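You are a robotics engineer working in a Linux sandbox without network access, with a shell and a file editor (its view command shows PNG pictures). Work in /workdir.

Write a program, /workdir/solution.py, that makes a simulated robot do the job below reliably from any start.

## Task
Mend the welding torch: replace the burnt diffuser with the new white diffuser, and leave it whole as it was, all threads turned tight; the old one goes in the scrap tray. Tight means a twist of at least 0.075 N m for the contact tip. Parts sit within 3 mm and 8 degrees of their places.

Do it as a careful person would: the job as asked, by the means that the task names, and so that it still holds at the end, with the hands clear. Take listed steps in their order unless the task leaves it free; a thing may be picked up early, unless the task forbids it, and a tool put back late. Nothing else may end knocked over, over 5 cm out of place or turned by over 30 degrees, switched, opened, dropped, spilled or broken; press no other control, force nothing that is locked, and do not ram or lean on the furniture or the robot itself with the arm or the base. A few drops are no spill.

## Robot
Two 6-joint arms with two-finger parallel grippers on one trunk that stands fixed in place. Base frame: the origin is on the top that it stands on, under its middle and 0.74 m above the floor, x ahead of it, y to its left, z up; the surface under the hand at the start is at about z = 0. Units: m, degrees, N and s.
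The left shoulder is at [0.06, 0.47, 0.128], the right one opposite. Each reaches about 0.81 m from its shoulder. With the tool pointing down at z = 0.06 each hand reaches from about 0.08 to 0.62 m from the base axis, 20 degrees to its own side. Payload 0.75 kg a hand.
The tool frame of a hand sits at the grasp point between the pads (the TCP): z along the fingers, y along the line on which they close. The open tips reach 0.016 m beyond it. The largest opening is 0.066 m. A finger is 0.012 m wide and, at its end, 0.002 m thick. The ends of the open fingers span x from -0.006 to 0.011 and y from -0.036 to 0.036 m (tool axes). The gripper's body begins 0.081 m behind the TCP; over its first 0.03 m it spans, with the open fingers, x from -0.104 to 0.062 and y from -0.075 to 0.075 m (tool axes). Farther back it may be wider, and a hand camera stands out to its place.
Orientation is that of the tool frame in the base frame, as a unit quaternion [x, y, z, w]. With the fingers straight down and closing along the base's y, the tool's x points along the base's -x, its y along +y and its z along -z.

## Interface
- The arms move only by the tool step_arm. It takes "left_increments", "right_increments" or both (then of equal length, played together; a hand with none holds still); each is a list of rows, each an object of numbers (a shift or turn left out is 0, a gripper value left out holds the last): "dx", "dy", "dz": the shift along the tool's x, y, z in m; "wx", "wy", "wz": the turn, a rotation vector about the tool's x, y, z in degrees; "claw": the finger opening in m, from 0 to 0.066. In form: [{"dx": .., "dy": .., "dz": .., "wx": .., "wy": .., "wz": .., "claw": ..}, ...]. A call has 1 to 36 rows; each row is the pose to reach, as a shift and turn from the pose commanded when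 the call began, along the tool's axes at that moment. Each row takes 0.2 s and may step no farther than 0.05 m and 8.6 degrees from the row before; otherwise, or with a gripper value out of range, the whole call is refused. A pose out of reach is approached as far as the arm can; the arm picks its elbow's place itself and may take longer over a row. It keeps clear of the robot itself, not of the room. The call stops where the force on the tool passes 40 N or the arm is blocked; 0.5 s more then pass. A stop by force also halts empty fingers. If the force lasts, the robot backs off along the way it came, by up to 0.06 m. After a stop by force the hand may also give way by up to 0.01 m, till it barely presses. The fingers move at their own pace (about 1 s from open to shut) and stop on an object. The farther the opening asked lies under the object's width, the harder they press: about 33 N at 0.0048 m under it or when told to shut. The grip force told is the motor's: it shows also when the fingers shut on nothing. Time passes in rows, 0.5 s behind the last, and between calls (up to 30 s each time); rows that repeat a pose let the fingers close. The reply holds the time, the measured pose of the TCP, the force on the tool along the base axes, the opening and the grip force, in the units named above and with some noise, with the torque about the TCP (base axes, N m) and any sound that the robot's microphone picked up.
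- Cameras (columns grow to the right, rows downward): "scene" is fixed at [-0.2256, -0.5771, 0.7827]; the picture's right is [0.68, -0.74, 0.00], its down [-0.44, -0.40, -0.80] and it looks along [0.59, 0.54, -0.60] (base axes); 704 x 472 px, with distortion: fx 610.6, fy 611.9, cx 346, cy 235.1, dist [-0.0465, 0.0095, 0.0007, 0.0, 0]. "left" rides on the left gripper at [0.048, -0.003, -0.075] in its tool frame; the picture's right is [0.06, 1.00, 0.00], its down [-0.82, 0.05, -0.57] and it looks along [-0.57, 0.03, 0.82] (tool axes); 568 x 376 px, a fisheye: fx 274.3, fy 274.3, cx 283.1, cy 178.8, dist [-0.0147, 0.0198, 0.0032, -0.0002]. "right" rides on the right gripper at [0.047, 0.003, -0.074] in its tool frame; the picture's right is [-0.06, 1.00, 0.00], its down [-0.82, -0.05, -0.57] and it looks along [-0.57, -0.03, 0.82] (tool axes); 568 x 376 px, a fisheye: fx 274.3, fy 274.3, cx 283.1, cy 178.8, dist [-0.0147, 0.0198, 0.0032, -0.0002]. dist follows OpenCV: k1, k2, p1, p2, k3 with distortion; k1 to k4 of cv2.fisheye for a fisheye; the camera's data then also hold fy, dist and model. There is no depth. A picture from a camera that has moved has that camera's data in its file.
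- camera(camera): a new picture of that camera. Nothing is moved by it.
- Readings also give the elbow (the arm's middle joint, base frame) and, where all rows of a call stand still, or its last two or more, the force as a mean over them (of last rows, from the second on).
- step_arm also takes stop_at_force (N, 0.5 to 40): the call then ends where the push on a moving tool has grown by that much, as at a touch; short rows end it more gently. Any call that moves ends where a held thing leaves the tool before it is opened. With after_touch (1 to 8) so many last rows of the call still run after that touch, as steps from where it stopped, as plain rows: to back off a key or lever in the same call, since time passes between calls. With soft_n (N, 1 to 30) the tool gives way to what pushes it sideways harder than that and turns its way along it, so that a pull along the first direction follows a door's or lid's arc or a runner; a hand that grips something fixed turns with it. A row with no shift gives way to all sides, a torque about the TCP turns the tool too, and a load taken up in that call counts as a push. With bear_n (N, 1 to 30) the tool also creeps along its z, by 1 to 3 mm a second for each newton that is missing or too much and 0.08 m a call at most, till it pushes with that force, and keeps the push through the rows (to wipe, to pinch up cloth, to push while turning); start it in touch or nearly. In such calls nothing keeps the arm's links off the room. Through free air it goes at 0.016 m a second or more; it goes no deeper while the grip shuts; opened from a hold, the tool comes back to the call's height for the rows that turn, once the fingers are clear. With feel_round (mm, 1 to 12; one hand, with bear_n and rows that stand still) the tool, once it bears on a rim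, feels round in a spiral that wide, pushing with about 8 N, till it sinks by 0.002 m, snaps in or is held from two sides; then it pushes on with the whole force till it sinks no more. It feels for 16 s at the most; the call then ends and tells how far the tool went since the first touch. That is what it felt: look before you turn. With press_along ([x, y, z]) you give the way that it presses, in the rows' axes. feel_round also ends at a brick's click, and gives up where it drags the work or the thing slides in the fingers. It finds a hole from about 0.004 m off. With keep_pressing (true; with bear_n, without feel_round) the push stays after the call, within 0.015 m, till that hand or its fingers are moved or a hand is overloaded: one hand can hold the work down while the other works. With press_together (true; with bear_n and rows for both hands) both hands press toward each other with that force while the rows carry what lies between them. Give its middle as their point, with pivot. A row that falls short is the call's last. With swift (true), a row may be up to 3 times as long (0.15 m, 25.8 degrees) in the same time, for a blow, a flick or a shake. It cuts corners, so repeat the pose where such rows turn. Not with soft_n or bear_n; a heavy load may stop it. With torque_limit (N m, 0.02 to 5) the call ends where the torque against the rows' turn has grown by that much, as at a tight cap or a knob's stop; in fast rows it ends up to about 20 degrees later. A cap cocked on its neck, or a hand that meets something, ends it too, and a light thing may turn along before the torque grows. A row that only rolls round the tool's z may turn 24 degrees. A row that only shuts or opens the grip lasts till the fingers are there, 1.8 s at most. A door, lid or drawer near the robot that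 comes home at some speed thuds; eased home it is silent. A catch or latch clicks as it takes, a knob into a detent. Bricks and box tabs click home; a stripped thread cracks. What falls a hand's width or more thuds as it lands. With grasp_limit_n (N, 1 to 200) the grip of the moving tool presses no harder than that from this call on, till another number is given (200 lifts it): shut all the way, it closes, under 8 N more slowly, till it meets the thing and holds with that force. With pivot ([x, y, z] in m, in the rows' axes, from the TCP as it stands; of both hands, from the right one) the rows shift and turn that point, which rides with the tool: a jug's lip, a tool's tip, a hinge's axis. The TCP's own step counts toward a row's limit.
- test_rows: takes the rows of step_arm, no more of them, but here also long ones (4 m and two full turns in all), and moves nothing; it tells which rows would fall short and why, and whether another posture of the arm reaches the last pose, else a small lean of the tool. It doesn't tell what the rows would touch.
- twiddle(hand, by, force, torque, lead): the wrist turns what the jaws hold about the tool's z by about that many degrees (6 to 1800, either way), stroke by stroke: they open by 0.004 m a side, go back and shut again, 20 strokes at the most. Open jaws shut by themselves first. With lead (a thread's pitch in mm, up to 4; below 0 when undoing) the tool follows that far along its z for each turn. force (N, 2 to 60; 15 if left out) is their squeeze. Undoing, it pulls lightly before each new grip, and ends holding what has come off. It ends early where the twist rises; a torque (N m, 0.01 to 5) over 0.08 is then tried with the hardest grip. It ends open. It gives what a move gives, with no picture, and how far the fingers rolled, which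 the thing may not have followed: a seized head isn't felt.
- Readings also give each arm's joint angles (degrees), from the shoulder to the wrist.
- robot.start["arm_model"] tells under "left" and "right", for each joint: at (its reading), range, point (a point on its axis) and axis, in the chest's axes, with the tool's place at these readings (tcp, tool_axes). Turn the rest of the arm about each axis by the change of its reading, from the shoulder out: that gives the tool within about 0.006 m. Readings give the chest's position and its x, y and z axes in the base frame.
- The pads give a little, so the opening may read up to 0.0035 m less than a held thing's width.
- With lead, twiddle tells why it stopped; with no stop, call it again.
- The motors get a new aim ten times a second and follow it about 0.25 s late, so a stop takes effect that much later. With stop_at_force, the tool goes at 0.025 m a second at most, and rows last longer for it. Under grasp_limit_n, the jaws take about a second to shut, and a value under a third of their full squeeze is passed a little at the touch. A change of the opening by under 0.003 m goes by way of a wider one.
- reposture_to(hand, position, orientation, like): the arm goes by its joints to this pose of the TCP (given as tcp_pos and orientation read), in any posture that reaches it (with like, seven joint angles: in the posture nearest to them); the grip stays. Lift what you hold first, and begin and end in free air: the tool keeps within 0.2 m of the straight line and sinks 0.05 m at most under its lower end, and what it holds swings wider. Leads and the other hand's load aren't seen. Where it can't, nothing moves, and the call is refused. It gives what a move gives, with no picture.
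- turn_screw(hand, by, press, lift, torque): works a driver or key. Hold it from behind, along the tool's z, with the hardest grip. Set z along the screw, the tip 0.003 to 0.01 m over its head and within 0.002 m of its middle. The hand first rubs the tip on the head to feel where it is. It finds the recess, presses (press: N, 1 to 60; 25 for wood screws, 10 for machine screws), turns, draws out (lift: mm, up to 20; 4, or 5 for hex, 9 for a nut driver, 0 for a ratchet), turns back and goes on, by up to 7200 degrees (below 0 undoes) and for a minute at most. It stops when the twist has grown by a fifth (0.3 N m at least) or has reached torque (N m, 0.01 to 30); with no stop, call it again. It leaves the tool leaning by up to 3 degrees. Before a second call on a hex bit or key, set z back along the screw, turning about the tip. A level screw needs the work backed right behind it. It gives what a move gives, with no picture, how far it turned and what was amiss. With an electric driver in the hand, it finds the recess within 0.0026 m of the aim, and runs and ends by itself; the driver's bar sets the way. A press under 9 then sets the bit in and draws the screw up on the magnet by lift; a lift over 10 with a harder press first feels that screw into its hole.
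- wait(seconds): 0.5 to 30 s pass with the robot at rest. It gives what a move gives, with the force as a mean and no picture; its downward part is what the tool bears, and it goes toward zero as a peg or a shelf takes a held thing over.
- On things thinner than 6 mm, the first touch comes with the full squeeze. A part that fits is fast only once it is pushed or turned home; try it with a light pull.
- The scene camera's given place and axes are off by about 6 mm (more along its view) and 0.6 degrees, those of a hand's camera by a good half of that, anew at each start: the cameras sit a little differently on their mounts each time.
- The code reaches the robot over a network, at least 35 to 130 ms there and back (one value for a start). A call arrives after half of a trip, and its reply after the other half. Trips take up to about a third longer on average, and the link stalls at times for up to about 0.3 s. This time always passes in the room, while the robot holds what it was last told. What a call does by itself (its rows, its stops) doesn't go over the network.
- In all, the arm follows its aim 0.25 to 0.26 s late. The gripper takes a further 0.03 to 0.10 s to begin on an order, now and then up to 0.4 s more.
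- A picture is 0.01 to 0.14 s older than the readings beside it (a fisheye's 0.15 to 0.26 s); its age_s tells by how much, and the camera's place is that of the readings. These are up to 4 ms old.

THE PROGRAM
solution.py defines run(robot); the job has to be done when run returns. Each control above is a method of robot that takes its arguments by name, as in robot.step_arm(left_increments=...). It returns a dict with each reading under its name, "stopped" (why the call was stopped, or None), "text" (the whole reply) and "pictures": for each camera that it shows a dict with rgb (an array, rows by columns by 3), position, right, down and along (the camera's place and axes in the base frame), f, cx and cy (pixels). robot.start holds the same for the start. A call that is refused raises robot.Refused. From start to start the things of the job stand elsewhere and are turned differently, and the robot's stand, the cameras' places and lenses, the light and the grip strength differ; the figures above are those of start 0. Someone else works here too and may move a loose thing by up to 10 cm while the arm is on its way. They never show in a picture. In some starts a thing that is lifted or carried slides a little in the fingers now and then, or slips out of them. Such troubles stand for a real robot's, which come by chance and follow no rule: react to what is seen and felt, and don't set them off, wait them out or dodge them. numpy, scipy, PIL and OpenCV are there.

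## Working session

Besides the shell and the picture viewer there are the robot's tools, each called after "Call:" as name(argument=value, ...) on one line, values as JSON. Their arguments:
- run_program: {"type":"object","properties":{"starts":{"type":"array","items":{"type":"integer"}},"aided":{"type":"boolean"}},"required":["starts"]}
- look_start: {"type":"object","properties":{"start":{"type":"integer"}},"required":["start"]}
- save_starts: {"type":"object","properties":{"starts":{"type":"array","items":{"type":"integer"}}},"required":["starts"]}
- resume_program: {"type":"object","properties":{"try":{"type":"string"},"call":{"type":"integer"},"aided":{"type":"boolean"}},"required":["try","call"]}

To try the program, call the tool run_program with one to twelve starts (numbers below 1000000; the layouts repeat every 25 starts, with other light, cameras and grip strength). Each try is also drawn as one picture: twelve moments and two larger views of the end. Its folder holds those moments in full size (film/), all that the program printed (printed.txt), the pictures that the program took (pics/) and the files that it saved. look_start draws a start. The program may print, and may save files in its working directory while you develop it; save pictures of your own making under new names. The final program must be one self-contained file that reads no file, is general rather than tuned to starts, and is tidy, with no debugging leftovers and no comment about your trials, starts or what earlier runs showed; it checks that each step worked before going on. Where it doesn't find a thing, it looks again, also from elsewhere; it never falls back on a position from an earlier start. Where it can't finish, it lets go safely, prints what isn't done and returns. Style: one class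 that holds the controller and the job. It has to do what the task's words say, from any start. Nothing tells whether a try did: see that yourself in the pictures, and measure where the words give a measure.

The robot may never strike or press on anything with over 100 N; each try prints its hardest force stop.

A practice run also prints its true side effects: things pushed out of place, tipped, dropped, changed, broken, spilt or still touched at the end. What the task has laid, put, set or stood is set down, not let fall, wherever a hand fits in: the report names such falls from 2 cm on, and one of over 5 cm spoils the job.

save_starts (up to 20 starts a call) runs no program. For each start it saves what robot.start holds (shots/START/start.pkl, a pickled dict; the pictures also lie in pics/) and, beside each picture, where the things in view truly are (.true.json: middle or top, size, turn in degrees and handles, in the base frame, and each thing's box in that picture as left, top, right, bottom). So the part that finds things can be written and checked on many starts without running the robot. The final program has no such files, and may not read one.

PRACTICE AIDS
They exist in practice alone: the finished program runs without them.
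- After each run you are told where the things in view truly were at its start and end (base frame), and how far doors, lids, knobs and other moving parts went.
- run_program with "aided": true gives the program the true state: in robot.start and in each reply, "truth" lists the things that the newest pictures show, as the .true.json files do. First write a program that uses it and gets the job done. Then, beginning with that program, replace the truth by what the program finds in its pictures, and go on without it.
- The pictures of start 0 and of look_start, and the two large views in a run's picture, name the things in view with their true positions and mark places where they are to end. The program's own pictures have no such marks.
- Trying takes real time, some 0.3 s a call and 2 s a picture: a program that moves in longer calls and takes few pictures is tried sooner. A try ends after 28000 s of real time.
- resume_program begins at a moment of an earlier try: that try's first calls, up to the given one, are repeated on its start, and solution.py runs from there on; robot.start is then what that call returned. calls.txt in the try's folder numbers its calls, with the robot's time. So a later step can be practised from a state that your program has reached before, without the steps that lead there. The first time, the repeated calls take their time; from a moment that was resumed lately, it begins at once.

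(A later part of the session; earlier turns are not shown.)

```bash
cd /workdir && cat src/c_vision.py src/d_plan.py
```

```text
    # ---- Seeing ----

    @staticmethod
    def project(picture, points):
        """Where points given in a hand camera's frame show in its fisheye picture."""
        k = picture["dist"]
        off_axis = np.hypot(points[..., 0], points[..., 1]) + 1e-12
        angle = np.arctan2(off_axis, points[..., 2])
        square = np.minimum(angle ** 2, 2.0)
        scale = angle * (1 + square * (k[0] + square * (k[1] + square * (k[2] + square * k[3])))) / off_axis
        return points[..., :2] * scale[..., None] * [picture["f"], picture["fy"]] + [picture["cx"], picture["cy"]]

    @staticmethod
    def sample(image, pixels):
        flat = pixels.reshape(len(pixels), -1, 2).astype(np.float32)
        values = cv2.remap(image, flat, None, cv2.INTER_LINEAR, borderMode=cv2.BORDER_REPLICATE)
        return values.reshape(pixels.shape[:-1] + image.shape[2:])

    def develop(self, arm, picture):
        """Adds to a picture a smoothed copy and a mask of what the fingers and the lens's rim hide."""
        picture = dict(picture, smooth=cv2.GaussianBlur(picture["rgb"].astype(np.float32), (0, 0), 0.6))
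        rows, columns = np.indices(picture["rgb"].shape[:2])
        hidden = np.uint8((np.hypot(columns - picture["cx"], rows - picture["cy"]) > 290) | (rows > 350))
        half = self.now[arm.name + "_grip_width"] / 2
        for side in (-1, 1):
            points = apply(inv(self.mount(arm)), (FINGER.reshape(-1, 3) + [0, half, 0]) * [1, side, 1])
            cv2.fillConvexPoly(hidden, cv2.convexHull(np.int32(self.project(picture, points).round())), 1)
        picture["hidden"] = cv2.dilate(hidden, np.ones((5, 5), np.uint8)) > 0
        return picture

    @staticmethod
    def silhouette(points, eye):
        """Evenly spaced points round a convex piece's outline as seen from the eye."""
        ahead = unit(unit(points - eye).mean(0))
        across = unit(np.cross(ahead, [0.3, 0.8, 0.1]))
        flat = (points - eye) @ np.c_[across, np.cross(ahead, across)]
        flat /= np.maximum((points - eye) @ ahead, 1e-3)[:, None]
        corners = cv2.convexHull(np.float32(flat), returnPoints=False)[:, 0]
        loop = points[np.r_[corners, corners[0]]]
        along = np.r_[0, np.cumsum(norm(np.diff(unit(loop - eye), axis=0), axis=1))]
        steps = np.linspace(0, along[-1], max(20, int(along[-1] / 0.014)), endpoint=False)
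        return np.array([np.interp(steps, along, loop[:, i]) for i in range(3)]).T

    def draw(self, picture, things):
        """Paints the things, given as {name: pose in the camera's frame} from back to front.

        Gives an image of piece numbers (0 is the table) and the pieces with their outlines."""
        numbers = np.zeros(picture["hidden"].shape, np.uint8)
        drawn = [SimpleNamespace(name="table", colour=TABLE)]
        for name, pose in things.items():
            eye = inv(pose)[:3, 3]
            for part in sorted(SHAPES[name], key=lambda p: -round(np.abs(p.points[:, 2] - eye[2]).min(), 5)
                               * (not p.points[:, 2].min() < eye[2] < p.points[:, 2].max())):
                points = self.silhouette(part.points, eye)
                seen = apply(pose, points)
                if unit(seen.mean(0))[2] > 0:
                    pixels = self.project(picture, seen)
                    cv2.fillPoly(numbers, [np.int32((pixels * 16).round())], len(drawn), shift=4)
                    drawn.append(SimpleNamespace(name=name, colour=part.colour, points=points, pixels=pixels))
        return numbers, drawn

    def expected_edges(self, picture, things, wanted):
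        """The outline points that should show of the wanted things, given as {name: pose to list it at}.

        Each row holds a point, the way out in the picture, the colour step, and the piece's width."""
        numbers, drawn = self.draw(picture, things)
        colours = np.array([PAPER if d.name == "leaflet" else d.colour or [np.nan] * 3 for d in drawn], float)
        size = np.array(numbers.shape[::-1])
        edges = [np.zeros((0, 9))]
        for number, d in enumerate(drawn):
            if d.name not in wanted or d.colour is None:
                continue
            along = np.roll(d.pixels, -1, 0) - np.roll(d.pixels, 1, 0)
            outward = unit(along[:, ::-1] * [1, -1])
            inner, outer = (tuple(np.clip((d.pixels + outward * s).round(), 0, size - 1).astype(int).T[::-1])
                            for s in (-1.0, 1.6))
            step = colours[number] - colours[numbers[outer]]
            step -= 0.6 * step.mean(1, keepdims=True)
            shows = (numbers[inner] == number) & (numbers[outer] < number) & (norm(step, axis=1) > 20)
            shows &= ~picture["hidden"][outer] & (d.pixels > 3).all(1) & (d.pixels < size - 4).all(1)
            width = 8 * cv2.contourArea(np.float32(d.pixels)) / norm(along, axis=1).sum()
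            edges.append(np.c_[apply(wanted[d.name], d.points), outward, unit(step), np.full(len(step), width)][shows])
        return np.vstack(edges)

    def fit(self, picture, edges_at, view, spread):
        """Finds the change x, of covariance `spread`, at which the expected edges meet the picture's.

        view(x) takes the edges' points into the camera's frame and edges_at(x) lists the edges.
        Gives x, its covariance, the expected edges and which of them were met."""
        def pixels(x, edges):
            return self.project(picture, apply(view(x), edges[:, :3]))

        def slopes(x, edges):
            at = pixels(x, edges)
            return at, np.stack([(pixels(x + 1e-5 * e, edges) - at) / 1e-5 for e in np.eye(len(x))], -1)

        def tone(at, edges):
            return np.einsum("e...c,ec->e...", self.sample(picture["smooth"], at), edges[:, 5:8])

        x, prior, root = np.zeros(len(spread)), inv(spread), np.linalg.cholesky(spread)
        for scale, apart in ((1.3, 3.0), (0.3, 1.5)):
            edges = edges_at(x)
            if len(edges) < 12:
                return x, spread, edges, np.zeros(len(edges), bool)
            edges = edges[::1 + len(edges) // 250]
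            at, slope = slopes(x, edges)
            tries = np.vstack([0 * x, self.random.normal(size=(3000, len(x))) @ root.T * scale])
            moved, out = at[:, None] + (slope @ tries.T).transpose(0, 2, 1), edges[:, None, 3:5] * apart
            score = np.clip(tone(moved - out, edges) - tone(moved + out, edges), 0, 30).mean(0)
            x = x + tries[np.argmax(score - 0.1 * ((x + tries) @ prior * (x + tries)).sum(1))]
        for reach in (7, 5, 3, 2, 2):
            edges = edges_at(x)
            edges = edges[edges[:, 8] > reach]
            if len(edges) < 12:
                return x, spread, edges, np.zeros(len(edges), bool)
            at, slope = slopes(x, edges)
            slope = np.einsum("eix,ei->ex", slope, edges[:, 3:5])
            offsets = np.arange(-reach - 1, reach + 1.1, 0.5)
            profile = tone(at[:, None] + edges[:, None, 3:5] * offsets[:, None], edges)
            fall = profile[:, :-2] - profile[:, 2:]
            crests = fall[:, 1:-1] * (fall[:, 1:-1] >= np.maximum(fall[:, :-2], fall[:, 2:]))
            peak = np.argmax(crests * np.exp(-0.5 * (offsets[2:-2] / reach) ** 2), 1)
            before, best, after = (fall[np.arange(len(edges)), peak + i] for i in range(3))
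            found = (best > 4) & (best >= before) & (best >= after)
            miss = offsets[2 + peak] + 0.25 * (before - after) / np.minimum(before - 2 * best + after, -1e-6)
            change = 0 * x
            for width in (1.0, 0.6, 0.4, 0.3, 0.3):
                weight = found / (1 + ((slope @ change - miss) / (width * reach)) ** 2) ** 1.5 / (0.5 * reach) ** 2
                information = prior + (slope.T * weight) @ slope
                change = np.linalg.solve(information, (slope.T * weight) @ miss - prior @ x)
            x = x + change
        return x, inv(information), edges, found & (np.abs(slope @ change - miss) < 1)

    def in_view(self, camera, **supposed):
        """The known things' poses in a camera's frame, from back to front."""
        places = dict(self.places, **{arm.part: self.pose(arm) @ arm.grasp for arm in self.arms if arm.part})
        places.update(supposed)
        depth = {"leaflet": -3, "tray": -2, "base": -1, "torch": 0.1}
        shown = [name for name in places if places[name] is not None]
        shown.sort(key=lambda name: depth.get(name) or apply(places[name], UP * PARTS[name].length)[2])
        return {name: inv(camera) @ places[name] for name in shown}

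    @staticmethod
    def correct(arm, slope, change, left):
        """Updates an arm's error estimate from what was learnt about some functions of it."""
        spread = slope @ arm.covariance @ slope.T
        gain = arm.covariance @ slope.T @ inv(spread)
        arm.error, arm.covariance = arm.error + gain @ change, arm.covariance - gain @ (spread - left) @ gain.T

    def calibrate(self, arm, picture):
        """Finds from the fingers' outlines how the camera sits on the hand."""
        def view(x):
            return inv(self.mount(arm, arm.error + slope.T @ x))

        def edges_at(x):
            edges = []
            for side in (-1, 1):
                ends = (FINGER_EDGES + [0, self.opening(arm) / 2, 0]) * [1, side, 1]
                middle = self.project(picture, apply(view(x), ends.mean((0, 1))))
                for (start, end), count in zip(ends, (22, 8, 18)):
                    points = np.linspace(start, end, count)
                    pixels = self.project(picture, apply(view(x), points))
                    outward = unit(np.gradient(pixels, axis=0)[:, ::-1] * [1, -1])
                    outward *= np.sign(((pixels - middle) * outward).sum())
                    edges.append(np.c_[points, outward, np.full((count, 4), [-0.58, -0.58, -0.58, 20])][1:-1])
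            return np.vstack(edges)

        slope = np.eye(15)[6:12]
        x, left, _, met = self.fit(picture, edges_at, view, slope @ arm.covariance @ slope.T)
        self.note("calibrate", arm.name, met.sum(), len(met), np.degrees(x[:3]).round(2), (x[3:] * 1e3).round(1))
        if met.mean() > SEEN:
            self.correct(arm, slope, x, left)
        return met.mean() > SEEN

    def camera_slope(self, arm):
        """How the camera's pose, in its own frame, changes with the arm's errors."""
        q = self.joints(arm)
        changes = [inv(self.camera(arm, q)) @ self.camera(arm, q, arm.error + 1e-4 * e) for e in np.eye(15)]
        return np.array([np.r_[rotvec(change), change[:3, 3]] / 1e-4 for change in changes]).T

    def refine(self, arm, picture, with_head=False):
        """Corrects the arm's error estimate from the way that the fixture shows. Tells whether it could.

        The flat base tells little of the camera's tilt, so that is sought anew where the torch's head doesn't fit."""
        def fit_from(start, spread):
            def edges_at(x):
                seen_from = camera @ nudge(start + x)
                held = {arm.part: seen_from @ inv(self.mount(arm)) @ arm.grasp} if arm.part else {}
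                return self.expected_edges(picture, self.in_view(seen_from, **held), fixed)

            x, left, edges, met = self.fit(picture, edges_at, lambda x: inv(camera @ nudge(start + x)), spread)
            self.note("refine", arm.name, met.sum(), len(met), met[edges[:, 2] > 0.08].sum(), (edges[:, 2] > 0.08).sum(),
                      np.degrees((start + x)[:3]).round(2), ((start + x)[3:] * 1e3).round(1))
            return SimpleNamespace(x=start + x, left=left, met=met, head=met[edges[:, 2] > 0.08])

        camera, slope = self.camera(arm), self.camera_slope(arm)
        fixed = {name: self.places[name] for name in ("base", "torch", NOZZLE, TIP, OLD) if name not in PARTS or self.home(name)}
        spread = slope @ arm.covariance @ slope.T
        best = fit_from(np.zeros(6), spread)
        for tilt in (0.05, 0.03):
            if len(best.head) > 40 and best.head.mean() < 0.55:
                about_foot = np.vstack([np.eye(3), np.cross(apply(inv(camera), (0, -0.03, 0)), np.eye(3)).T]) * tilt
                other = fit_from(best.x, about_foot @ about_foot.T + np.diag([1e-6] * 6))
                best = other if other.met.sum() > best.met.sum() + 15 else best
        good = best.met.sum() >= max(25, SEEN * len(best.met))
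        good = good and (not with_head or best.head.sum() >= max(25, 0.55 * len(best.head)))
        if good:  # in two steps, since the slope changes on the way
            self.correct(arm, slope, best.x, spread)
            rest = inv(self.camera(arm)) @ camera @ nudge(best.x)
            self.correct(arm, self.camera_slope(arm), np.r_[rotvec(rest), rest[:3, 3]], best.left)
        return good

    def locate(self, picture, name, place, about, doubt):
        """Fits a part's outline near a supposed place, letting it turn and shift in the frame `about` by
        the six standard deviations in doubt. Gives the place and the share of its outline that was found."""
        def moved(x):
            return about @ nudge(x) @ inv(about) @ place

        def edges_at(x):
            return self.expected_edges(picture, self.in_view(picture["camera"], **{name: moved(x)}), {name: STILL})

        x, _, _, met = self.fit(
            picture, edges_at, lambda x: inv(picture["camera"]) @ moved(x), np.diag(np.square(doubt) + 1e-10))
        self.note("locate", name, met.sum(), len(met), np.degrees(x[:3]).round(1), (x[3:] * 1e3).round(1))
        return moved(x), met.sum() / (len(met) + 5)

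    def locate_along(self, picture, name, place, travel, turning=0.0):
        """The best fit of a part that may have slid along its own axis by up to a distance."""
        places = [place @ frame(UP * z) for z in np.linspace(0, travel, 2 + int(abs(travel) / 0.005))]
        fits = [self.locate(picture, name, p, p, (0.004, 0.004, turning, 0.0006, 0.0006, 0.003)) for p in places]
        return max(fits, key=lambda fit: fit[1])

    def follow_grasp(self, arm, picture):
        """Corrects the held part's place in the hand where the picture clearly shows that it has slid."""
        name, pose = arm.part, self.pose(arm)
        place = pose @ arm.grasp
        _, kept = self.locate(picture, name, place, place, (0.008, 0.008, 0, 0.0008, 0.0008, 0.0008))
        if kept < 0.7:
            overhang = PARTS[name].length - apply(inv(arm.grasp), PARTS[name].pad)[2]
            slid, share = self.locate_along(picture, name, place, -overhang)
            if share > max(0.7, kept + 0.25):
                arm.grasp = inv(pose) @ slid
                self.note("GRASP changed", name, round(share, 2), round(kept, 2), (arm.grasp[:3, 3] * 1e3).round(1))
    # ---- Planning ----

    def distances(self, points, ignore=(), only=SHAPES):
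        """How far each point is, at least, from the nearest known thing."""
        nearest = np.full(len(points), np.inf)
        for name, place in self.places.items():
            if name in only and name not in ignore:
                local = apply(inv(place), points)
                for part in SHAPES[name]:
                    if part.planes is not None:
                        nearest = np.minimum(nearest, (part.planes[:, :3] @ local.T + part.planes[:, 3:]).max(0))
        return nearest

    def body(self, arm, q, opening):
        """Points of the hand and the forearm, each with its radius and the room that it should have."""
        pose, _, joints = self.forward(arm, q + arm.error[:6])
        hand, room = hand_points(opening)
        links = np.vstack([np.linspace(joints[2], joints[4], 12), np.linspace(joints[4], apply(pose, (0, 0, -0.14)), 4)])
        points = apply(frame(arm.error[12:]) @ arm.base, np.vstack([apply(pose, hand), links]))
        return points, np.r_[0 * room, [0.04] * len(links)], np.r_[room, [0.02] * len(links)]

    def clearance(self, arm, q, opening, ignore=(), passing=False, load=None):
        """The smallest ratio of room had to room wanted. A passing hand wants more, also for what it holds."""
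        points, radii, room = self.body(arm, q, opening)
        name, grasp = load or (passing and arm.part, arm.grasp)
        if name:
            held = apply(self.pose(arm, q) @ grasp, SHAPES[name][0].points[::2])
            points, radii = np.vstack([points, held]), np.r_[radii, np.zeros(len(held))]
            room = np.r_[room, np.full(len(held), 0.002)]
        ratio = ((np.minimum(self.distances(points, ignore), points[:, 2]) - radii) / (room + 0.012 * passing)).min()
        if passing:
            other = self.other(arm)
            there, thick, _ = self.body(other, self.joints(other), self.opening(other))
            ratio = min(ratio, (cdist(points[::3], there[::3]) - radii[::3, None] - thick[::3]).min() / 0.04)
        return ratio

    @staticmethod
    def grasp_for(name, lean):
        """A part's pose in the tool's frame when it is gripped with the fingers leaning to its axis."""
        return frame(PARTS[name].pad) @ inv(tool((0, 0, PARTS[name].hold), 0, lean))

    @staticmethod
    def on_torch(place):
        return norm(place[:2, 3]) < 0.008 and place[2, 3] > 0.09

    def access(self, arm, name, place, grasp, taking, roll=None, budget=np.inf):
        """The cheapest way for an arm to take a part from a place or to put it there, or None.

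        Gives the place turned to suit, the tool's pose there, its opening, the shift that takes it away
        and its joint angles after that shift. Where room is short, a loose part is taken off centre, so
        that the closing fingers draw it in, or is drawn away along the fingers rather than straight up."""
        part, standing, on_torch = PARTS[name], place[2, 2] > 0.9, self.on_torch(place)
        loose, ignore = taking and not on_torch, [name] + [n for n in PARTS if on_torch and self.seated(n)]
        turns = [spin(angle) for angle in (range(0, 360, 60 if name == TIP else 10) if standing else (90, 270))]
        if name in (OLD, NEW) and not standing:
            turns += [frame((0, 0, part.length)) @ spin(180, 1) @ turn for turn in turns]
        off_table = frame(UP * (0 if standing else 0.0195 - part.pad[2] - part.width / 2))
        height = part.length - part.hold + 0.024 if standing else 0.035
        height = max(height, on_torch * (part.entry - place[2, 3]))

        def cramp(room):
            return 3 * max(0, 1.2 - room) + 15 * max(0, 0.4 - room) if room > 0.2 else np.inf

        best = None
        for aside in (0, -0.004, 0.004, -0.009, 0.009, -0.016, 0.016) if loose else (0,):
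            opening, options = part.width + SPARE + 2 * abs(aside), []
            hand, wanted = hand_points(opening)
            for turned in (place @ turn for turn in turns if 40 * abs(aside) < budget and opening < 0.066):
                pose = off_table @ turned @ inv(grasp) @ frame((0, aside, 0))
                if pose[2, 2] < -0.4 and norm(apply(pose, WRIST) - self.shoulder(arm)) < REACH:
                    points = apply(pose, hand)
                    least = cramp((np.minimum(self.distances(points, ignore), points[:, 2]) / wanted).min())
                    q = self.solve(arm, pose) if 40 * abs(aside) + least < budget else None
                    if q is not None:
                        strain = 40 * abs(aside) + 0.3 * abs(q[3]) + max(0, 0.6 - q[2]) + max(0, 0.6 - q[4])
                        strain += 0.05 * q[5] ** 2 if roll is None else (q[5] - np.radians(roll)) ** 2
                        options.append((strain, least, turned, pose, q, UP * height))
                        options += [(strain + 0.6, least, turned, pose, q, -0.06 * pose[:3, 2])] * loose
            for cost, least, turned, pose, q, away in sorted(options, key=lambda option: sum(option[:2])):
                if cost + least >= budget:
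                    break
                path = [frame(away * share) @ pose for share in np.linspace(0, 1, 5)]
                path = [self.solve(arm, self.within_reach(arm, p, part.pad) if name == TIP else p, q) for p in path]
                if all(q is not None for q in path):
                    rooms = [self.clearance(arm, q, opening, ignore) for q in path]
                    rooms += [self.clearance(arm, q, part.width, ignore, load=(name, grasp)) for q in path[1:] if loose]
                    cost += cramp(min(rooms))
                    if cost < budget:
                        budget, best = cost, SimpleNamespace(
                            cost=cost, place=turned, pose=pose, opening=opening, away=away, hover=path[-1])
        return best

    def plan(self, arms, name, source=None, goal=None):
        """The arm and the grasp that best take a part from one place to another, or None."""
        best = SimpleNamespace(cost=np.inf)
        for lean, arm in product(LEANS, arms):
            cost, grasp = abs(lean) / 60, self.grasp_for(name, lean)
            for place in (place for place in (goal, source) if place is not None):
                access = cost < best.cost and self.access(arm, name, place, grasp, place is source, None, best.cost - cost)
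                cost += access.cost if access else np.inf
            if cost < best.cost:
                best = SimpleNamespace(cost=cost, arm=arm, grasp=grasp, lean=lean)
        return best if best.cost < np.inf else None

    def free_spots(self, name, near):
        """Places on the table with room all round for a part to stand, the nearest to a point first."""
        spots = apply(self.arms[0].base, [(x, y, 0.01) for x in np.arange(0.13, 0.46, 0.03) for y in np.arange(-0.36, 0.37, 0.03)])
        room = np.minimum(self.distances(spots, [name]), norm(spots[:, :2], axis=1) - 0.05)
        room = np.min([room] + [norm((spots - self.shoulder(arm))[:, :2], axis=1) - 0.16 for arm in self.arms], axis=0)
        apart = np.minimum(self.distances(spots, [name], only=[n for n in PARTS if not self.seated(n)]), 0.16)
        order = np.argsort(norm((spots - near)[:, :2], axis=1) - 2 * np.minimum(room, 0.08) - 2 * apart)
        return [frame(spots[i] * [1, 1, 0]) for i in order if room[i] > 0.045]
```

```bash
cd /workdir && cat src/e_find.py src/devwrap.py src/z_tail.py
```

```text
    # ---- Finding ----

    def look(self, arm):
        """Takes a picture and corrects from it the arm's error estimate and the held part's place in the hand."""
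        self.now = self.robot.wait(seconds=0.5)
        self.check_hold(arm)
        picture = self.develop(arm, self.robot.camera(camera=arm.name)["pictures"][arm.name])
        moved, arm.seen_at = min(np.abs(self.joints(arm) - arm.seen_at).max(), 1), self.joints(arm)
        wander = np.repeat([0.0007 + 0.0026 * moved, 0, 0.0002 + 0.0008 * moved], [6, 6, 3])
        arm.covariance = arm.covariance + np.diag(wander ** 2)
        if arm.part:
            picture["camera"] = self.camera(arm)
            self.follow_grasp(arm, picture)
        picture["sure"] = arm.tied and self.refine(arm, picture)
        picture["camera"] = self.camera(arm)
        return picture

    def views(self, arm, targets, distance):
        """Looks at each place on the table in turn, from the near side and from the far side."""
        for target, heading in product(targets, (0, 180)):
            reach = target - self.shoulder(arm)
            azimuth = np.degrees(np.arctan2(reach[1], reach[0]))
            back = frame(-apply(arm.mount, distance * unit(np.array([0, -0.4, 1]))))
            for tilt in (0, 10, 20, 30, 40):
                q = self.solve(arm, tool(target, azimuth, tilt) @ spin(azimuth - heading) @ back)
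                if q is not None and q[2] > 0.5 and self.clearance(arm, q, 0.066) > 3:
                    self.go(arm, q, None if arm.part else 0.066)
                    yield self.look(arm)
                    break

    def likeness(self, picture, name, colour):
        """For each pixel, from -1 to 1, whether it has the colour rather than that of what is known there."""
        seen, shows = tones(picture["smooth"]), ~picture["hidden"]
        green = seen[shows][:, 1] - seen[shows][:, ::2].max(1)
        table = np.median(seen[shows][green >= np.percentile(green, 80)], axis=0)
        numbers, drawn = self.draw(picture, self.in_view(picture["camera"], **{name: None}))
        known = tones([d.colour or colour for d in drawn])[numbers]
        step, change = tones(colour) - known, seen - table + tones(TABLE) - known
        size = np.maximum(norm(step, axis=2), 1e-3)
        along = (change * step).sum(2) / size ** 2
        astray = norm(change - along[..., None] * step, axis=2) / size
        likeness = np.clip(2 * along - 1, -1, 1) * np.exp(-(astray / 1.2) ** 2) * (shows & (size > 0.1))
        likeness[[0, -1]] = likeness[:, [0, -1]] = 0
        return np.float32(likeness)

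    def probes(self, pieces, posture):
        """Points just inside some pieces, and points round their foot."""
        corners = apply(posture, np.vstack([p.points for p in pieces]))
        low, high = corners.min(0), corners.max(0)
        points = self.random.uniform(low, high, (1000, 3))
        local = np.c_[apply(inv(posture), points), np.ones(1000)]
        depths = np.min([(local @ p.planes.T).max(1) for p in pieces], axis=0)
        half, ring = (high - low)[:2] / 2, lathe([(1, 0)]).points[:, :2]
        ring = ring / np.abs(ring).max(1, keepdims=True) * (half + np.clip(0.3 * half.min(), 0.004, 0.02))
        return points[np.abs(depths + 0.0017) < 0.0013][:40], np.c_[ring + (low + high)[:2] / 2, np.full(len(ring), low[2])]

    def search(self, picture, name, near, radius, posture=STILL):
        """The likeliest places of a thing within a radius of a point, by its colours alone, with scores."""
        solids = [p for p in SHAPES[name] if p.colour and p.planes is not None]
        cues = {colour: self.probes([p for p in solids if p.colour == colour], posture) for colour in
                dict.fromkeys(p.colour for p in solids)} or {PAPER: LEAFLET_RIM}
        images = {colour: self.likeness(picture, name, colour) for colour in cues}
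        size = min(0.2, norm(np.ptp(np.vstack([inside for inside, _ in cues.values()]), axis=0)[:2]))

        def heights(tries):
            levels = product((0.003, 0.004, 0.008, 0.014) if name in PARTS else (), (-0.006, 0.006))
            return np.max([0 * tries[:, 0]] + [z * (self.distances(np.c_[tries[:, :2] + aside, np.full(
                len(tries), z - 0.0005)], only=("base", "tray")) < 0) for z, aside in levels], axis=0)

        def scores(tries):
            def read(colour, points):
                flat = (tries[:, :1] + 1j * tries[:, 1:2]) + np.exp(1j * tries[:, 2:]) * (points[:, 0] + 1j * points[:, 1])
                seen = apply(inv(picture["camera"]), np.stack([flat.real, flat.imag, z + points[:, 2]], -1))
                return self.sample(images[colour], self.project(picture, seen))

            z = heights(tries)[:, None]
            if name == "leaflet":
                paper, table = (read(PAPER, points) for points in LEAFLET_RIM)
                return 2.6 * np.clip(np.minimum(paper, -table), 0, 0.5).sum(1) / (15 + (paper * table != 0).sum(1))
            return np.mean([0.6 * read(colour, inside).mean(1) - 0.4 * read(colour, around).mean(1)
                            for colour, (inside, around) in cues.items()], axis=0)

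        span = [radius, radius, 0.7 if name == "leaflet" else np.pi]
        tries = np.r_[near[:2], 0] + self.random.uniform(-1, 1, (32000, 3)) * span
        on_table = np.abs(apply(inv(self.arms[0].base), tries * [1, 1, 0])[:, :2] - [0.31, 0]) < [0.28, 0.64]
        tries = tries[on_table.all(1)]
        marks, found = scores(tries), []
        for _ in range(5):
            best = tries[np.argmax(marks)]
            marks[norm((tries - best) * [1, 1, size / 2 * (name not in PARTS)], axis=1) < max(0.4 * size, 0.015)] = -1
            for scale in (0.12, 0.05, 0.02):
                close = np.vstack([best, best + self.random.normal(size=(500, 3)) * scale * [size, size, span[2]]])
                best = close[np.argmax(scores(close))]
            place = frame((*best[:2], heights(best[None])[0])) @ spin(np.degrees(best[2])) @ posture
            found.append((scores(best[None])[0], place))
        self.note("search", name, [(round(float(s), 2), (p[:2, 3] * 1e3).round().tolist()) for s, p in found])
        return sorted(found, key=lambda pair: -pair[0])

    def make_out(self, picture, name, near, radius):
        """The place near a point at which a picture best shows a thing, and how well, from 0 to 1."""
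        if name == "leaflet":
            return self.search(picture, name, near, radius)[0][::-1]
        expected = [self.places[name]] if name in self.places else []
        if name == "tray":
            place = self.search(picture, name, near, radius)[0][1]
            return max((self.locate(picture, name, guess, guess, (0, 0, 0.1, 0.008, 0.008, 0))
                        for guess in expected + [place, place @ spin(90)]), key=lambda fit: fit[1])
        part, fits = PARTS[name], [(None, 0)]
        middle = frame(UP * part.length / 2)
        lying = frame(UP * part.width / 2) @ spin(90, 1) @ spin(90) @ inv(middle)
        guesses = [place for posture in ((lying,) if name == TIP else (STILL, lying))
                   for score, place in self.search(picture, name, near, radius, posture)[:4] if score > 0.2]
        if name in (NOZZLE, TIP):
            guesses += [place @ middle @ spin(180, 1) @ inv(middle) for place in guesses if place[2, 2] < 0.5]
        for place in guesses + [place for place in expected if not self.on_torch(place)]:
            doubt = (0.005, 0.005, 0.25 * (place[2, 2] < 0.5), 0.0025, 0.0025, 0.0015)
            fits.append(self.locate(picture, name, place, frame((place @ middle)[:3, 3]), doubt))
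        if norm(near[:2]) < 0.025 and name in self.handled:
            fits.append(self.locate_along(picture, name, SEATS[name], STEM_TOP - part.seat, 0.3 * (name == TIP)))
        return max(((place, share + 0.12 * any(share and norm(gap(place @ middle, at @ middle)[3:]) < 0.012 for at in expected))
                    for place, share in fits), key=lambda fit: fit[1])

    def spot(self, picture, name, near, radius):
        """Notes a thing's place if the picture shows it, and forgets it if not. Tells whether it shows."""
        place, score = self.make_out(picture, name, near, radius)
        self.places.pop(name, None)
        if score > SEEN:
            self.note_place(name, place)
            self.note("spotted", name, round(score, 2), (place[:3, 3] * 1e3).round(1), place[:3, 2].round(2))
        return score > SEEN

    def note_place(self, name, place):
        self.places[name], self.last_seen[name] = place, place[:3, 3] * [1, 1, 0]

    def seated(self, name):
        """Tells whether a part is on the torch, home or not."""
        return name in self.places and self.on_torch(self.places[name])

    def home(self, name):
        return self.seated(name) and self.places[name][2, 3] < PARTS[name].seat + 0.003

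    def table_grid(self, arm):
        return apply(arm.base, [(x, y, 0) for y in (0.1, -0.15, 0.33) for x in (0.3, 0.16, 0.44)])

    def tour(self, name):
        """Gives pictures, and the points that they aim at, of where a thing was last and then of all the table."""
        targets = [(self.last_seen[name], 2)] if name in self.last_seen else []
        for target, count in targets + [(target, 1) for target in self.table_grid(self.arms[0])]:
            for arm in sorted(self.arms, key=lambda arm: norm(target - self.shoulder(arm)) + 0.3 * bool(arm.part))[:count]:
                for picture in self.views(arm, [target], 0.33):
                    yield picture, target

    def find(self, name):
        """A thing's place. If it isn't known, looks for it till a picture shows it plainly or all are taken."""
        if name not in self.places:
            best = None, SEEN
            for picture, target in self.tour(name):
                best = max(best, self.make_out(picture, name, target, 0.25), key=lambda fit: fit[1])
                self.note("tour", name, round(best[1], 2), None if best[0] is None else (best[0][:3, 3] * 1e3).round(1))
                if best[1] > (PLAIN if name in PARTS else SEEN):
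                    break
            if best[0] is None:
                raise RuntimeError("the %s was not found" % name)
            self.note_place(name, best[0])
        return self.places[name]

    def check_tray(self, arm):
        """Sees from above where the tray stands now."""
        target = self.last_seen["tray"]
        if not any(self.spot(picture, "tray", target, 0.13) for picture in self.views(arm, [target], 0.33)):
            self.find("tray")

    def tray_in_place(self, picture):
        """Tells whether a picture is red just where the tray should show."""
        numbers, drawn = self.draw(picture, self.in_view(picture["camera"]))
        expected = np.array([d.name == "tray" for d in drawn])[numbers] & ~picture["hidden"]
        red = self.likeness(picture, "tray", RED) > 0
        self.note("tray overlap", round((expected & red).sum() / (1 + (expected | red).sum()), 2))
        return (expected & red).sum() >= 0.65 * (expected | red).sum()

    def find_fixture(self, arm, picture):
        """Ties an arm's frame to the torch's, if the picture shows its base plate and the rack."""
        score, place = self.search(picture, "base", self.table_grid(arm)[0], 0.3)[0]
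        before = arm.base, arm.error, arm.covariance, dict(self.places)
        arm.base = inv(place) @ arm.base
        self.places.update({"base": STILL, "torch": STILL}, **{name: SEATS[name] for name in (NOZZLE, TIP, OLD)})
        marks = apply(inv(self.camera(arm)), [(0, -0.035, 0.008), (-0.05, 0.2, 0.014)])
        slope = np.vstack([np.array([self.project(picture, apply(inv(nudge(1e-4 * e)), mark)) - self.project(picture, mark)
                                     for e in np.eye(6)]).T / 1e-4 for mark in marks]) @ self.camera_slope(arm)
        self.correct(arm, slope, np.zeros(4), inv(inv(slope @ arm.covariance @ slope.T) + np.eye(4) / 4 ** 2))
        arm.tied = picture["sure"] = score > 0.3 and self.refine(arm, picture, with_head=True)
        if not arm.tied:
            arm.base, arm.error, arm.covariance, self.places = before
        elif not self.other(arm).tied:
            self.other(arm).base = arm.base
        picture["camera"] = self.camera(arm)
        return arm.tied

    def survey(self, arm):
        """Calibrates an arm on its own fingers and on the fixture, and notes the other things in view."""
        calibrated = self.calibrate(arm, self.develop(arm, self.robot.start["pictures"][arm.name]))
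        self.rest(self.other(arm))
        self.rest(arm)
        for picture in self.views(arm, self.table_grid(arm), 0.42):
            calibrated = calibrated or self.calibrate(arm, picture)
            picture["camera"] = self.camera(arm)
            if calibrated and self.find_fixture(arm, picture):
                break
        else:
            raise RuntimeError("the %s hand didn't find the torch" % arm.name)
        for picture in chain([picture], self.views(arm, [np.array([0, 0.04, 0])], 0.36)):
            for name in ("leaflet", "tray", NEW):
                if name not in self.places and picture["sure"]:
                    self.spot(picture, name, (0, 0), 0.35)


# ======== development wrapper ========
import pickle, time, traceback, os
np.set_printoptions(precision=4, suppress=True, linewidth=220)
RESUME = None
TRUE = {"gas nozzle": NOZZLE, "contact tip": TIP, "burnt diffuser": OLD, "white diffuser": NEW, "scrap tray": "tray", "torch leaflet": "leaflet"}


class Counting:
    def __init__(self, robot, dev):
        self.r, self.dev, self.start, self.Refused = robot, dev, robot.start, robot.Refused

    def __getattr__(self, name):
        def call(**kw):
            try:
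                rep = getattr(self.r, name)(**kw)
            except self.Refused as e:
                self.dev.note("REFUSED", name, str(e)[:300]); raise
            self.dev.calls += 1
            if rep.get("truth"): self.dev.truth = rep["truth"]
            extra = [l for l in rep["text"].split("\n") if not l.startswith(("left_", "right_", "chest", "time_s", "left joints", "right joints"))]
            if name != "camera" and (extra or rep.get("stopped")): self.dev.note("  TEXT", name, rep.get("stopped"), extra)
            return rep
        return call


class Dev(TorchRepair):
    def __init__(self, robot):
        self.calls, self.truth, self.log, self.origin, self.cpu = 0, robot.start.get("truth"), [], None, time.process_time()
        self.moves, self.told = [], {}
        self.out = open("debug.txt", "a", buffering=1)
        if "arm_model" in robot.start and robot.start["time_s"] < 0.01:
            super().__init__(Counting(robot, self))
            for t in self.truth or []:
                if t["name"] == "gas nozzle": self.origin = np.array(t["centre"]) * [1, 1, 0]
        else:
            for path in RESUME:
                state = pickle.load(open(path, "rb"))
                if abs(state["now"]["left_tcp_pos"][0] - robot.start["left_tcp_pos"][0]) + abs(state["now"]["right_tcp_pos"][1] - robot.start["right_tcp_pos"][1]) < 0.003: break
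            self.__dict__.update(state); self.robot = Counting(robot, self)
            self.turner, self.helper = [self.arms[i] if i is not None else None for i in self.roles]
            if "left_tcp_pos" in robot.start: self.now = robot.start
            self.note("RESUMED", path)

    def note(self, *words):
        print(f"[{self.calls} {self.now['time_s']:.0f}s]", *words, file=self.out)

    def mark(self, tag):
        self.roles = [None if a is None else int(a is self.arms[1]) for a in (self.turner, self.helper)]
        state = {k: v for k, v in self.__dict__.items() if k not in ("robot", "log", "out", "turner", "helper", "last", "moves")}
        state["now"] = {k: v for k, v in self.now.items() if k != "pictures"}
        pickle.dump(state, open(f"state_{tag}.pkl", "wb"))
        self.note("MARK", tag, "call", self.calls, "cpu", round(time.process_time() - self.cpu))

    def true_parts(self):
        if self.origin is None: return {}
        return {TRUE[t["name"]]: t for t in self.truth or [] if t["name"] in TRUE}

    def compare(self):
        places = dict(self.places, **{a.part: self.pose(a) @ a.grasp for a in self.arms if a.part})
        for name, t in self.true_parts().items():
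            if name in PARTS:
                c = (np.array(t["centre"]) - self.origin) * 1e3
                mine = apply(places[name], UP * PARTS[name].length / 2) * 1e3 if name in places else None
                if (mine is None or norm(c - mine) > 2 or any(a.part == name for a in self.arms)) and self.told.get(name) != tuple(c.round()):
                    self.told[name] = tuple(c.round())
                    self.note("      TRUE", name, c.round(1), "tilt", t["tilt"], "yaw", t["yaw"], "| mine-true", None if mine is None else ((mine - c).round(1), round(float(np.degrees(np.arccos(np.clip(places[name][2, 2], -1, 1)))), 1)))

    def look(self, arm):
        before = pickle.dumps(dict(arms=self.arms, places=self.places, handled=self.handled))
        picture = super().look(arm)
        self.log.append(dict(hand=arm.name, before=before, after=pickle.dumps(dict(arms=self.arms, places=self.places, handled=self.handled)), call=self.calls,
                             pic={k: v for k, v in picture.items() if k not in ("smooth", "hidden")}, truth=self.truth, origin=self.origin,
                             now={k: v for k, v in self.now.items() if k != "pictures"}))
        self.note("LOOK", len(self.log) - 1, arm.name, picture["sure"], "tcp", (self.pose(arm)[:3, 3] * 1e3).round(1), "err", np.degrees(arm.error[:6]).round(1))
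        self.compare()
        return picture

    def drive(self, arm, commands, claw=None):
        q0, u0 = self.joints(arm), self.command(arm)
        done = super().drive(arm, commands, claw)
        import sys
        self.moves.append(dict(arm=arm.name, q0=q0, u0=u0, q=self.joints(arm), u=self.command(arm), f=self.now[arm.name + "_wrist_force"], t=self.now[arm.name + "_wrist_torque"],
                               part=arm.part, w=self.opening(arm), by=sys._getframe(1).f_code.co_name + "/" + sys._getframe(2).f_code.co_name, call=self.calls, time=self.now["time_s"]))
        return done

    def go_on(self):
        self.keep_on()


def run(robot):
    dev = Dev(robot)
    try:
        dev.go_on() if dev.places else dev.run()
    except BaseException:
        dev.note(traceback.format_exc()); print(traceback.format_exc()[-600:])
    finally:
        dev.note("END cpu", round(time.process_time() - dev.cpu))
        pickle.dump(dev.log, open("log.pkl", "wb")); pickle.dump(dev.moves, open("moves.pkl", "wb"))


def run(robot):
    TorchRepair(robot).run()
```

```bash
cd /workdir && cat src/f_job.py
```

```text
    # ---- Handling ----

    def reach_for(self, arm, name, grasp, roll=None):
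        """Brings the open fingers round a part, and turns its noted place to suit them. Gives the access used."""
        part, steady = PARTS[name], self.seated(name)
        for _ in range(5):
            place = self.places[name]
            access = self.access(arm, name, place, grasp, True, roll)
            if access is None:
                raise RuntimeError("the %s can't be reached" % name)
            self.go(arm, access.hover, access.opening)
            picture = self.look(arm)
            if not steady and not self.spot(picture, name, place[:3, 3], 0.13):
                raise RuntimeError("the %s is no longer where it was" % name)
            middle = UP * part.length / 2
            shift = apply(self.places[name], middle) - apply(place, middle)
            along = place[:3, 2] @ self.places[name][:3, 2]
            along = abs(along) if name in (OLD, NEW) else along
            if norm(shift) < 0.005 and along > 0.988 and (picture["sure"] or not steady):
                break
        else:
            raise RuntimeError("the %s couldn't be made out" % name)
        axis = self.places[name][:3, 2]
        turn = np.cross(place[:3, 2], axis * np.sign(place[:3, 2] @ axis)) * UP
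        change = frame(apply(self.places[name], middle), rot(turn)) @ frame(-apply(place, middle))
        self.places[name], pose = change @ access.place, change @ access.pose
        self.settle(arm, frame(access.away) @ pose, part.pad, 0.0015)
        arm.way_out = unit(access.away)
        if self.feed(arm, pose, -0.012 * arm.way_out, part.pad) > 0.004:
            if not steady:
                del self.places[name]
            raise RuntimeError("the fingers met something on their way to the %s" % name)
        if steady:
            self.look(arm)
        self.settle(arm, pose, part.pad, 0.0007)
        return access

    def grip(self, arm, name):
        """Shuts the fingers on a part and notes how it lies between them."""
        self.jaws(arm, 0.0)
        self.note("grip", name, self.opening(arm))
        if abs(self.opening(arm) - PARTS[name].width) > 0.005:
            self.handled.add(name)
            self.last_seen[name] = self.places.pop(name)[:3, 3] * [1, 1, 0]
            raise RuntimeError("the fingers missed the %s" % name)
        grasp = inv(self.pose(arm)) @ self.places[name]
        arm.grasp = frame((0, -apply(grasp, UP * PARTS[name].hold)[1], 0)) @ grasp

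    def lift(self, arm, name, away):
        """Draws a gripped part from its place by a shift. Tells whether it came."""
        arm.part, place = name, self.places.pop(name)
        self.handled.add(name)
        goal = frame(away) @ (place @ inv(arm.grasp) if self.on_torch(place) else self.pose(arm))
        step, force = (0.004, PULL) if name == TIP and self.on_torch(place) else (0.01, 2 * PULL)
        if self.feed(arm, goal, step * unit(away), arm.grasp[:3, 3], force) < 0.003:
            return True
        arm.part, self.places[name] = None, place
        self.relax(arm)
        return False

    def pick(self, arm, name, grasp):
        access = self.reach_for(arm, name, grasp)
        self.grip(arm, name)
        if not self.lift(arm, name, access.away):
            raise RuntimeError("the %s doesn't come off" % name)

    def hover(self, arm, goal, roll=None):
        """Takes the held part to over its place. Gives the access to it."""
        name = arm.part
        for _ in range(4):
            grasp, access = arm.grasp, self.access(arm, name, goal, arm.grasp, False, roll)
            if access is None:
                raise RuntimeError("the %s can't be brought to its place" % name)
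            self.go(arm, access.hover)
            picture = self.look(arm)
            if self.in_tray(goal) and not self.tray_in_place(picture):
                self.check_tray(arm)
                goal = self.scrap_place()
            elif grasp is arm.grasp and norm(self.joints(arm) - access.hover) < 0.2:
                return access
        raise RuntimeError("the %s couldn't be lined up with its place" % name)

    def insert(self, arm, goal, roll=None):
        """Lowers the held part onto the table, or onto or into the torch, till it rests there. Gives that place."""
        def at(height, offset=(0, 0)):
            return access.place @ frame((*offset, height - seat)) @ inv(arm.grasp)

        def lower(height, step, offset=(0, 0), force=None):
            return height + self.feed(arm, at(height, offset), -step * UP, arm.grasp[:3, 3], force)

        def draw_back(offset):
            self.feed(arm, at(STEM_TOP + 0.005, offset), 0.005 * UP, arm.grasp[:3, 3])

        name, seat, access = arm.part, goal[2, 3], self.hover(arm, goal, roll)
        beside = (0, 0.005 * (name == TIP))
        self.settle(arm, at(seat + access.away[2], beside), arm.grasp[:3, 3], 0.0015)
        if not self.on_torch(goal):
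            if lower(seat + 0.006, 0.012) < seat + 0.008:
                lower(seat - 0.008, 0.003)
            return access.place
        if name == TIP:  # a touch beside the thread's mouth tells how far the tip stands out of the fingers
            lower(STEM_TOP + 0.012, 0.01, beside)
            rim = lower(STEM_TOP - 0.007, 0.004, beside)
            self.note("rim", round((rim - STEM_TOP) * 1e3, 1))
            if rim < STEM_TOP - 0.0055:
                raise RuntimeError("the tip missed the torch")
            arm.grasp = arm.grasp @ frame(UP * (STEM_TOP - rim))
            draw_back(beside)
        elif lower(STEM_TOP + 0.005, 0.01) > STEM_TOP + 0.009:
            raise RuntimeError("the %s met something over the torch" % name)
        for offset in 0.0015 * np.array([(0, 0), (0, 0), (1, 0), (-1, 0), (0, 1), (0, -1), (2, 0), (-2, 0)]):
            self.look(arm)
            self.settle(arm, at(STEM_TOP + 0.004, offset), arm.grasp[:3, 3], 0.0004)
            if lower(seat - 0.006, 0.003, offset) < STEM_TOP - (0.0025 if name == TIP else 0.012):
                break
            draw_back(offset)
        else:
            raise RuntimeError("the %s doesn't go on" % name)
        if name == NOZZLE and "snap" not in self.now["text"]:
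            lower(seat - 0.015, 0.004, force=PUSH)
        return access.place

    def let_go(self, arm, name):
        """Opens the fingers from a part that rests in its place and draws them away."""
        self.relax(arm)
        arm.part = None
        self.jaws(arm, PARTS[name].width + SPARE)
        self.feed(arm, frame(UP * (PARTS[name].length - PARTS[name].hold + 0.024)) @ self.pose(arm), 0.015 * UP)

    def put(self, arm, goal):
        """Sets the held part down and sees where it then is."""
        name, scrapping = arm.part, self.in_tray(goal)
        if scrapping:
            self.check_tray(arm)
        place = self.insert(arm, self.scrap_place() if scrapping else goal)
        self.note_place(name, place)
        self.let_go(arm, name)
        if not self.spot(self.look(arm), name, place[:3, 3], 0.08):
            self.find(name)
        if scrapping:
            self.check_tray(arm)

    def free_arms(self):
        return [arm for arm in self.arms if not arm.part]

    def carry(self, name, goal, arms):
        """Takes a part to a place with a single grip, if one of the arms can. Tells whether it did."""
        plan = self.plan(arms, name, self.find(name), goal)
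        if plan:
            self.note("carry", name, plan.arm.name, plan.lean, round(plan.cost, 2), (goal[:3, 3] * 1e3).round())
            self.pick(plan.arm, name, plan.grasp)
            self.put(plan.arm, goal)
        return bool(plan)

    def fitting_cost(self, **supposed):
        """What it would cost the helper to bring the new diffuser to the torch, with things as supposed."""
        places, self.places = self.places, dict(self.places, **supposed)
        plan = NEW in places and not self.seated(NEW) and self.plan([self.helper], NEW, places[NEW], SEATS[NEW])
        self.places = places
        return plan.cost if plan else np.inf

    def set_aside(self, name, takers, goal, budget=np.inf):
        """Stands a part on a free spot from which one of the takers can bring it to the goal, if both ways
        together cost less than the budget. Tells whether it did."""
        holder = next((arm for arm in self.arms if arm.part == name), None)
        source = self.pose(holder) if holder else self.find(name)
        taking = holder or self.plan(self.free_arms(), name, source)
        if not taking or not holder and taking.cost > budget:
            return False
        options, fitting = [], np.inf if name == NEW else self.fitting_cost()
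        for spot in self.free_spots(name, (source[:3, 3] + goal[:3, 3]) / 2)[:60]:
            there = (self.access(holder, name, spot, holder.grasp, False) if holder
                     else self.plan(self.free_arms(), name, source, spot))
            back = there and self.plan(takers, name, spot, goal)
            if back and (fitting == np.inf or self.fitting_cost(**{name: spot}) < fitting + 0.3):
                options.append((there.cost + back.cost + 0.05 * len(options), spot))
                if len(options) > min(2 * min(cost for cost, _ in options), 4):
                    break
        cost, spot = min(options, key=lambda option: option[0], default=(np.inf, None))
        if cost >= budget:
            return False
        if holder:
            self.put(holder, spot)
        return bool(holder) or self.carry(name, spot, self.free_arms())

    def ease(self, name, goal, arms):
        """Moves a part to a free spot if its way to the goal is barred for the arms, or much easier from there."""
        plan = self.plan(arms, name, self.find(name), goal)
        if not plan or plan.cost > 1.2:
            self.set_aside(name, arms, goal, plan.cost - 0.4 if plan else np.inf)

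    def bring(self, name, goal):
        """Takes a part to a place with the free hands, if need be by way of another. Tells whether it did."""
        self.ease(name, goal, self.free_arms())
        return self.carry(name, goal, self.free_arms())

    # ---- The tip's thread ----

    def roll_room(self, arm, way):
        """How far the wrist can still roll by whole flats of the tip: undoing for way 1, tightening for -1."""
        return 60 * int((arm.limits[5, 1] - 0.15 - way * self.joints(arm)[5]) / np.radians(60))

    def regrip(self, arm, way):
        """Opens from the tip, rolls back to make room for another stroke that way, and grips it again."""
        self.relax(arm)
        self.jaws(arm, PARTS[TIP].width + 0.011)
        back = -way * self.roll_room(arm, -way)
        self.roll(arm, back)
        self.places[TIP] = self.places[TIP] @ spin(back)
        self.settle(arm, self.places[TIP] @ inv(self.grasp_for(TIP, 0)), PARTS[TIP].pad, 0.001)
        self.grip(arm, TIP)

    def note_turn(self, degrees):
        """Moves the tip's noted place along its thread."""
        height = self.places[TIP][2, 3]
        rise = np.clip(height + PITCH * degrees / 360, SEATS[TIP][2, 3], TIP_LOOSE[2, 3]) - height
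        self.places[TIP] = frame(UP * rise) @ self.places[TIP] @ spin(degrees)

    def unscrew(self, arm):
        """Turns the tip out stroke by stroke till it comes with a light pull, and keeps hold of it."""
        loose = not self.home(TIP)
        self.reach_for(arm, TIP, self.grasp_for(TIP, 0), roll=45 if loose else -135)
        self.grip(arm, TIP)
        if loose and self.roll(arm, -120):  # a thread that has barely taken can block when turned back
            self.note_turn(-120)
        for _ in range(14):
            stroke = self.roll_room(arm, 1)
            if not self.roll(arm, stroke):
                raise RuntimeError("the tip doesn't turn")
            self.note_turn(stroke)
            if self.places[TIP][2, 3] > TIP_LOOSE[2, 3] - 0.0001 and self.lift(arm, TIP, 0.015 * UP):
                return
            self.regrip(arm, 1)
        raise RuntimeError("the tip doesn't come out")

    def wind(self, arm, stroke):
        """Turns the tip in by a stroke, or where it binds in small steps till it is tight. Tells whether it is."""
        start, left = self.joints(arm)[5], stroke
        for _ in range(8):
            if left < 3:
                break
            creeping = not self.roll(arm, -left, pace=6, torque_limit=0.07) or self.twist(arm) > BINDING
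            self.note("wind", round(left), creeping, round(np.degrees(self.joints(arm)[5]), 1), round(self.twist(arm), 3))
            for count in range(75 * creeping):
                self.roll(arm, -2)
                self.note("   creep", round(np.degrees(start - self.joints(arm)[5]), 1), round(self.twist(arm), 3))
                if self.twist(arm) > TIGHT:
                    self.note_turn(np.degrees(self.joints(arm)[5] - start))
                    return True
                if count > 4 and self.twist(arm) < BINDING or self.joints(arm)[5] < arm.limits[5, 0] + 0.08:
                    break
            left = stroke - np.degrees(start - self.joints(arm)[5])
        self.note_turn(left - stroke)
        return False

    def screw_in(self, arm):
        """Starts the tip in its thread and turns it in till it is tight.

        The first stroke is a short one, so that the last begins well before the tip binds."""
        square = self.grasp_for(TIP, 0)
        if not arm.part and not self.seated(TIP) and not self.bring(TIP, TIP_LOOSE):
            raise RuntimeError("the tip can't be brought back to the torch")
        if arm.part and norm(gap(arm.grasp, square) * [0.04, 0.04, 0, 1, 1, 0.7]) > 0.003:
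            self.put(arm, TIP_LOOSE)
        if arm.part:
            self.note_place(TIP, self.insert(arm, TIP_LOOSE, roll=135))
            arm.part = None
        else:
            self.reach_for(arm, TIP, square, roll=135)
            self.grip(arm, TIP)
        for count in range(12):
            if self.wind(arm, 240 if count else 120):
                break
            if not count and self.lift(arm, TIP, 0.008 * UP):
                raise RuntimeError("the tip's thread didn't take")
            self.regrip(arm, -1)
        else:
            raise RuntimeError("the tip doesn't get tight")
        self.let_go(arm, TIP)
        if self.places[TIP][2, 3] > SEATS[TIP][2, 3] + 0.002:
            self.unscrew(arm)
            raise RuntimeError("the tip bound before it was home")
        self.tight = True

    # ---- The job ----

    def scrap_place(self):
        return self.find("tray") @ frame(UP * 0.004)

    def in_tray(self, place):
        return "tray" in self.places and (np.abs((inv(self.places["tray"]) @ place)[:2, 3]) < (0.05, 0.06)).all()

    def scrapped(self):
        return OLD in self.places and self.in_tray(self.places[OLD])

    def prepare(self):
        """Makes sure that both arms are calibrated, every thing's place is known and each arm has its task."""
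        for arm in self.arms:
            if not arm.tied:
                self.survey(arm)
        for name in ("leaflet", "tray", *PARTS):
            if not any(arm.part == name for arm in self.arms):
                self.find(name)
        if not self.turner:
            self.mark("surveyed")
            ways = [self.access(arm, TIP, SEATS[TIP], self.grasp_for(TIP, 0), True) for arm in self.arms]
            self.turner = self.arms[int(np.argmin([way.cost if way else np.inf for way in ways]))]
            self.helper = self.other(self.turner)
        for arm in self.arms:
            if arm.part and (arm.part != TIP or arm is self.helper):
                if not self.set_aside(arm.part, self.arms, self.scrap_place() if arm.part == OLD else SEATS[arm.part]):
                    raise RuntimeError("there is no place to set the %s down" % arm.part)

    def swap_diffusers(self):
        """One hand takes the tip out and holds it while the other changes the diffusers."""
        if self.seated(TIP):
            if self.seated(NOZZLE):
                self.ease(NEW, SEATS[NEW], [self.helper])
                self.mark("nozzle")
                if not self.set_aside(NOZZLE, self.arms, SEATS[NOZZLE]):
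                    raise RuntimeError("there is no way to take the nozzle off")
            self.ease(NEW, SEATS[NEW], [self.helper])
            self.mark("unscrew")
            self.unscrew(self.turner)
        if self.seated(OLD):
            self.mark("old")
            if not self.carry(OLD, self.scrap_place(), self.free_arms()):
                self.set_aside(OLD, self.arms, self.scrap_place())
        self.mark("new")
        if self.seated(OLD) or not self.bring(NEW, SEATS[NEW]):
            if not self.seated(NEW):
                self.places.pop(NEW, None)
            if self.turner.part:
                self.put(self.turner, TIP_LOOSE)
            raise RuntimeError("one hand alone can't swap the diffusers")
        if not self.home(NEW):
            raise RuntimeError("the new diffuser isn't home")

    def mend(self):
        """Does what is left of the job, from whatever state it is in."""
        self.prepare()
        if not self.home(NEW):
            self.swap_diffusers()
        if not self.tight:
            self.mark("screw")
            self.screw_in(self.turner)
        if not self.home(NOZZLE):
            self.mark("close")
            self.bring(NOZZLE, SEATS[NOZZLE])
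        if not self.scrapped():
            self.mark("scrap")
            self.bring(OLD, self.scrap_place())
        if self.undone():
            raise RuntimeError("not done yet: " + self.undone())

    def undone(self):
        steps = {"the new diffuser isn't on": self.home(NEW), "the tip isn't tightened": self.tight,
                 "the nozzle isn't back on": self.tight and self.home(NOZZLE), "the old diffuser isn't in the tray": self.scrapped()}
        return "; ".join(step for step, done in steps.items() if not done)

    def back_off(self, arm):
        """After a step has failed, frees a hand from the work and draws it up."""
        self.now = self.robot.wait(seconds=0.5)
        self.attempt(self.check_hold, arm)
        if not arm.resting and self.pose(arm)[2, 3] < 0.26:
            self.relax(arm)
            if not arm.part and self.opening(arm) < 0.03:
                self.jaws(arm, self.opening(arm) + SPARE)
            sleeved = arm.part == NOZZLE and norm(self.pose(arm)[:2, 3]) < 0.02
            goal = frame(arm.way_out * (0.095 if sleeved else 0.045)) @ self.pose(arm)
            self.feed(arm, goal, 0.012 * arm.way_out, force=2 * PULL * sleeved)

    def put_away(self, arm):
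        """Sets down what a hand still holds and takes it clear of the work."""
        if arm.part == TIP and not self.seated(NOZZLE):
            self.attempt(self.put, arm, TIP_LOOSE)
        for spot in self.free_spots(arm.part, self.pose(arm)[:3, 3]) if arm.part else ():
            if arm.part and self.access(arm, arm.part, spot, arm.grasp, False):
                self.attempt(self.put, arm, spot)
        self.rest(arm)

    def attempt(self, step, *arguments):
        """Runs a step. Tells whether it worked, and prints why if it didn't."""
        try:
            step(*arguments)
        except (RuntimeError, self.robot.Refused) as trouble:
            print("Trouble:", trouble)
            self.note("trouble", trouble)
            return False
        return True

    def run(self):
        self.hold_still()
        self.keep_on()

    def keep_on(self):
        for _ in range(15):
            if self.attempt(self.mend):
                break
            for arm in self.arms:
                self.attempt(self.back_off, arm)
        for arm in sorted(self.arms, key=lambda arm: arm.resting):
            self.attempt(self.put_away, arm)
        print("Not done: " + self.undone() if self.undone() else "The torch is mended.")
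```

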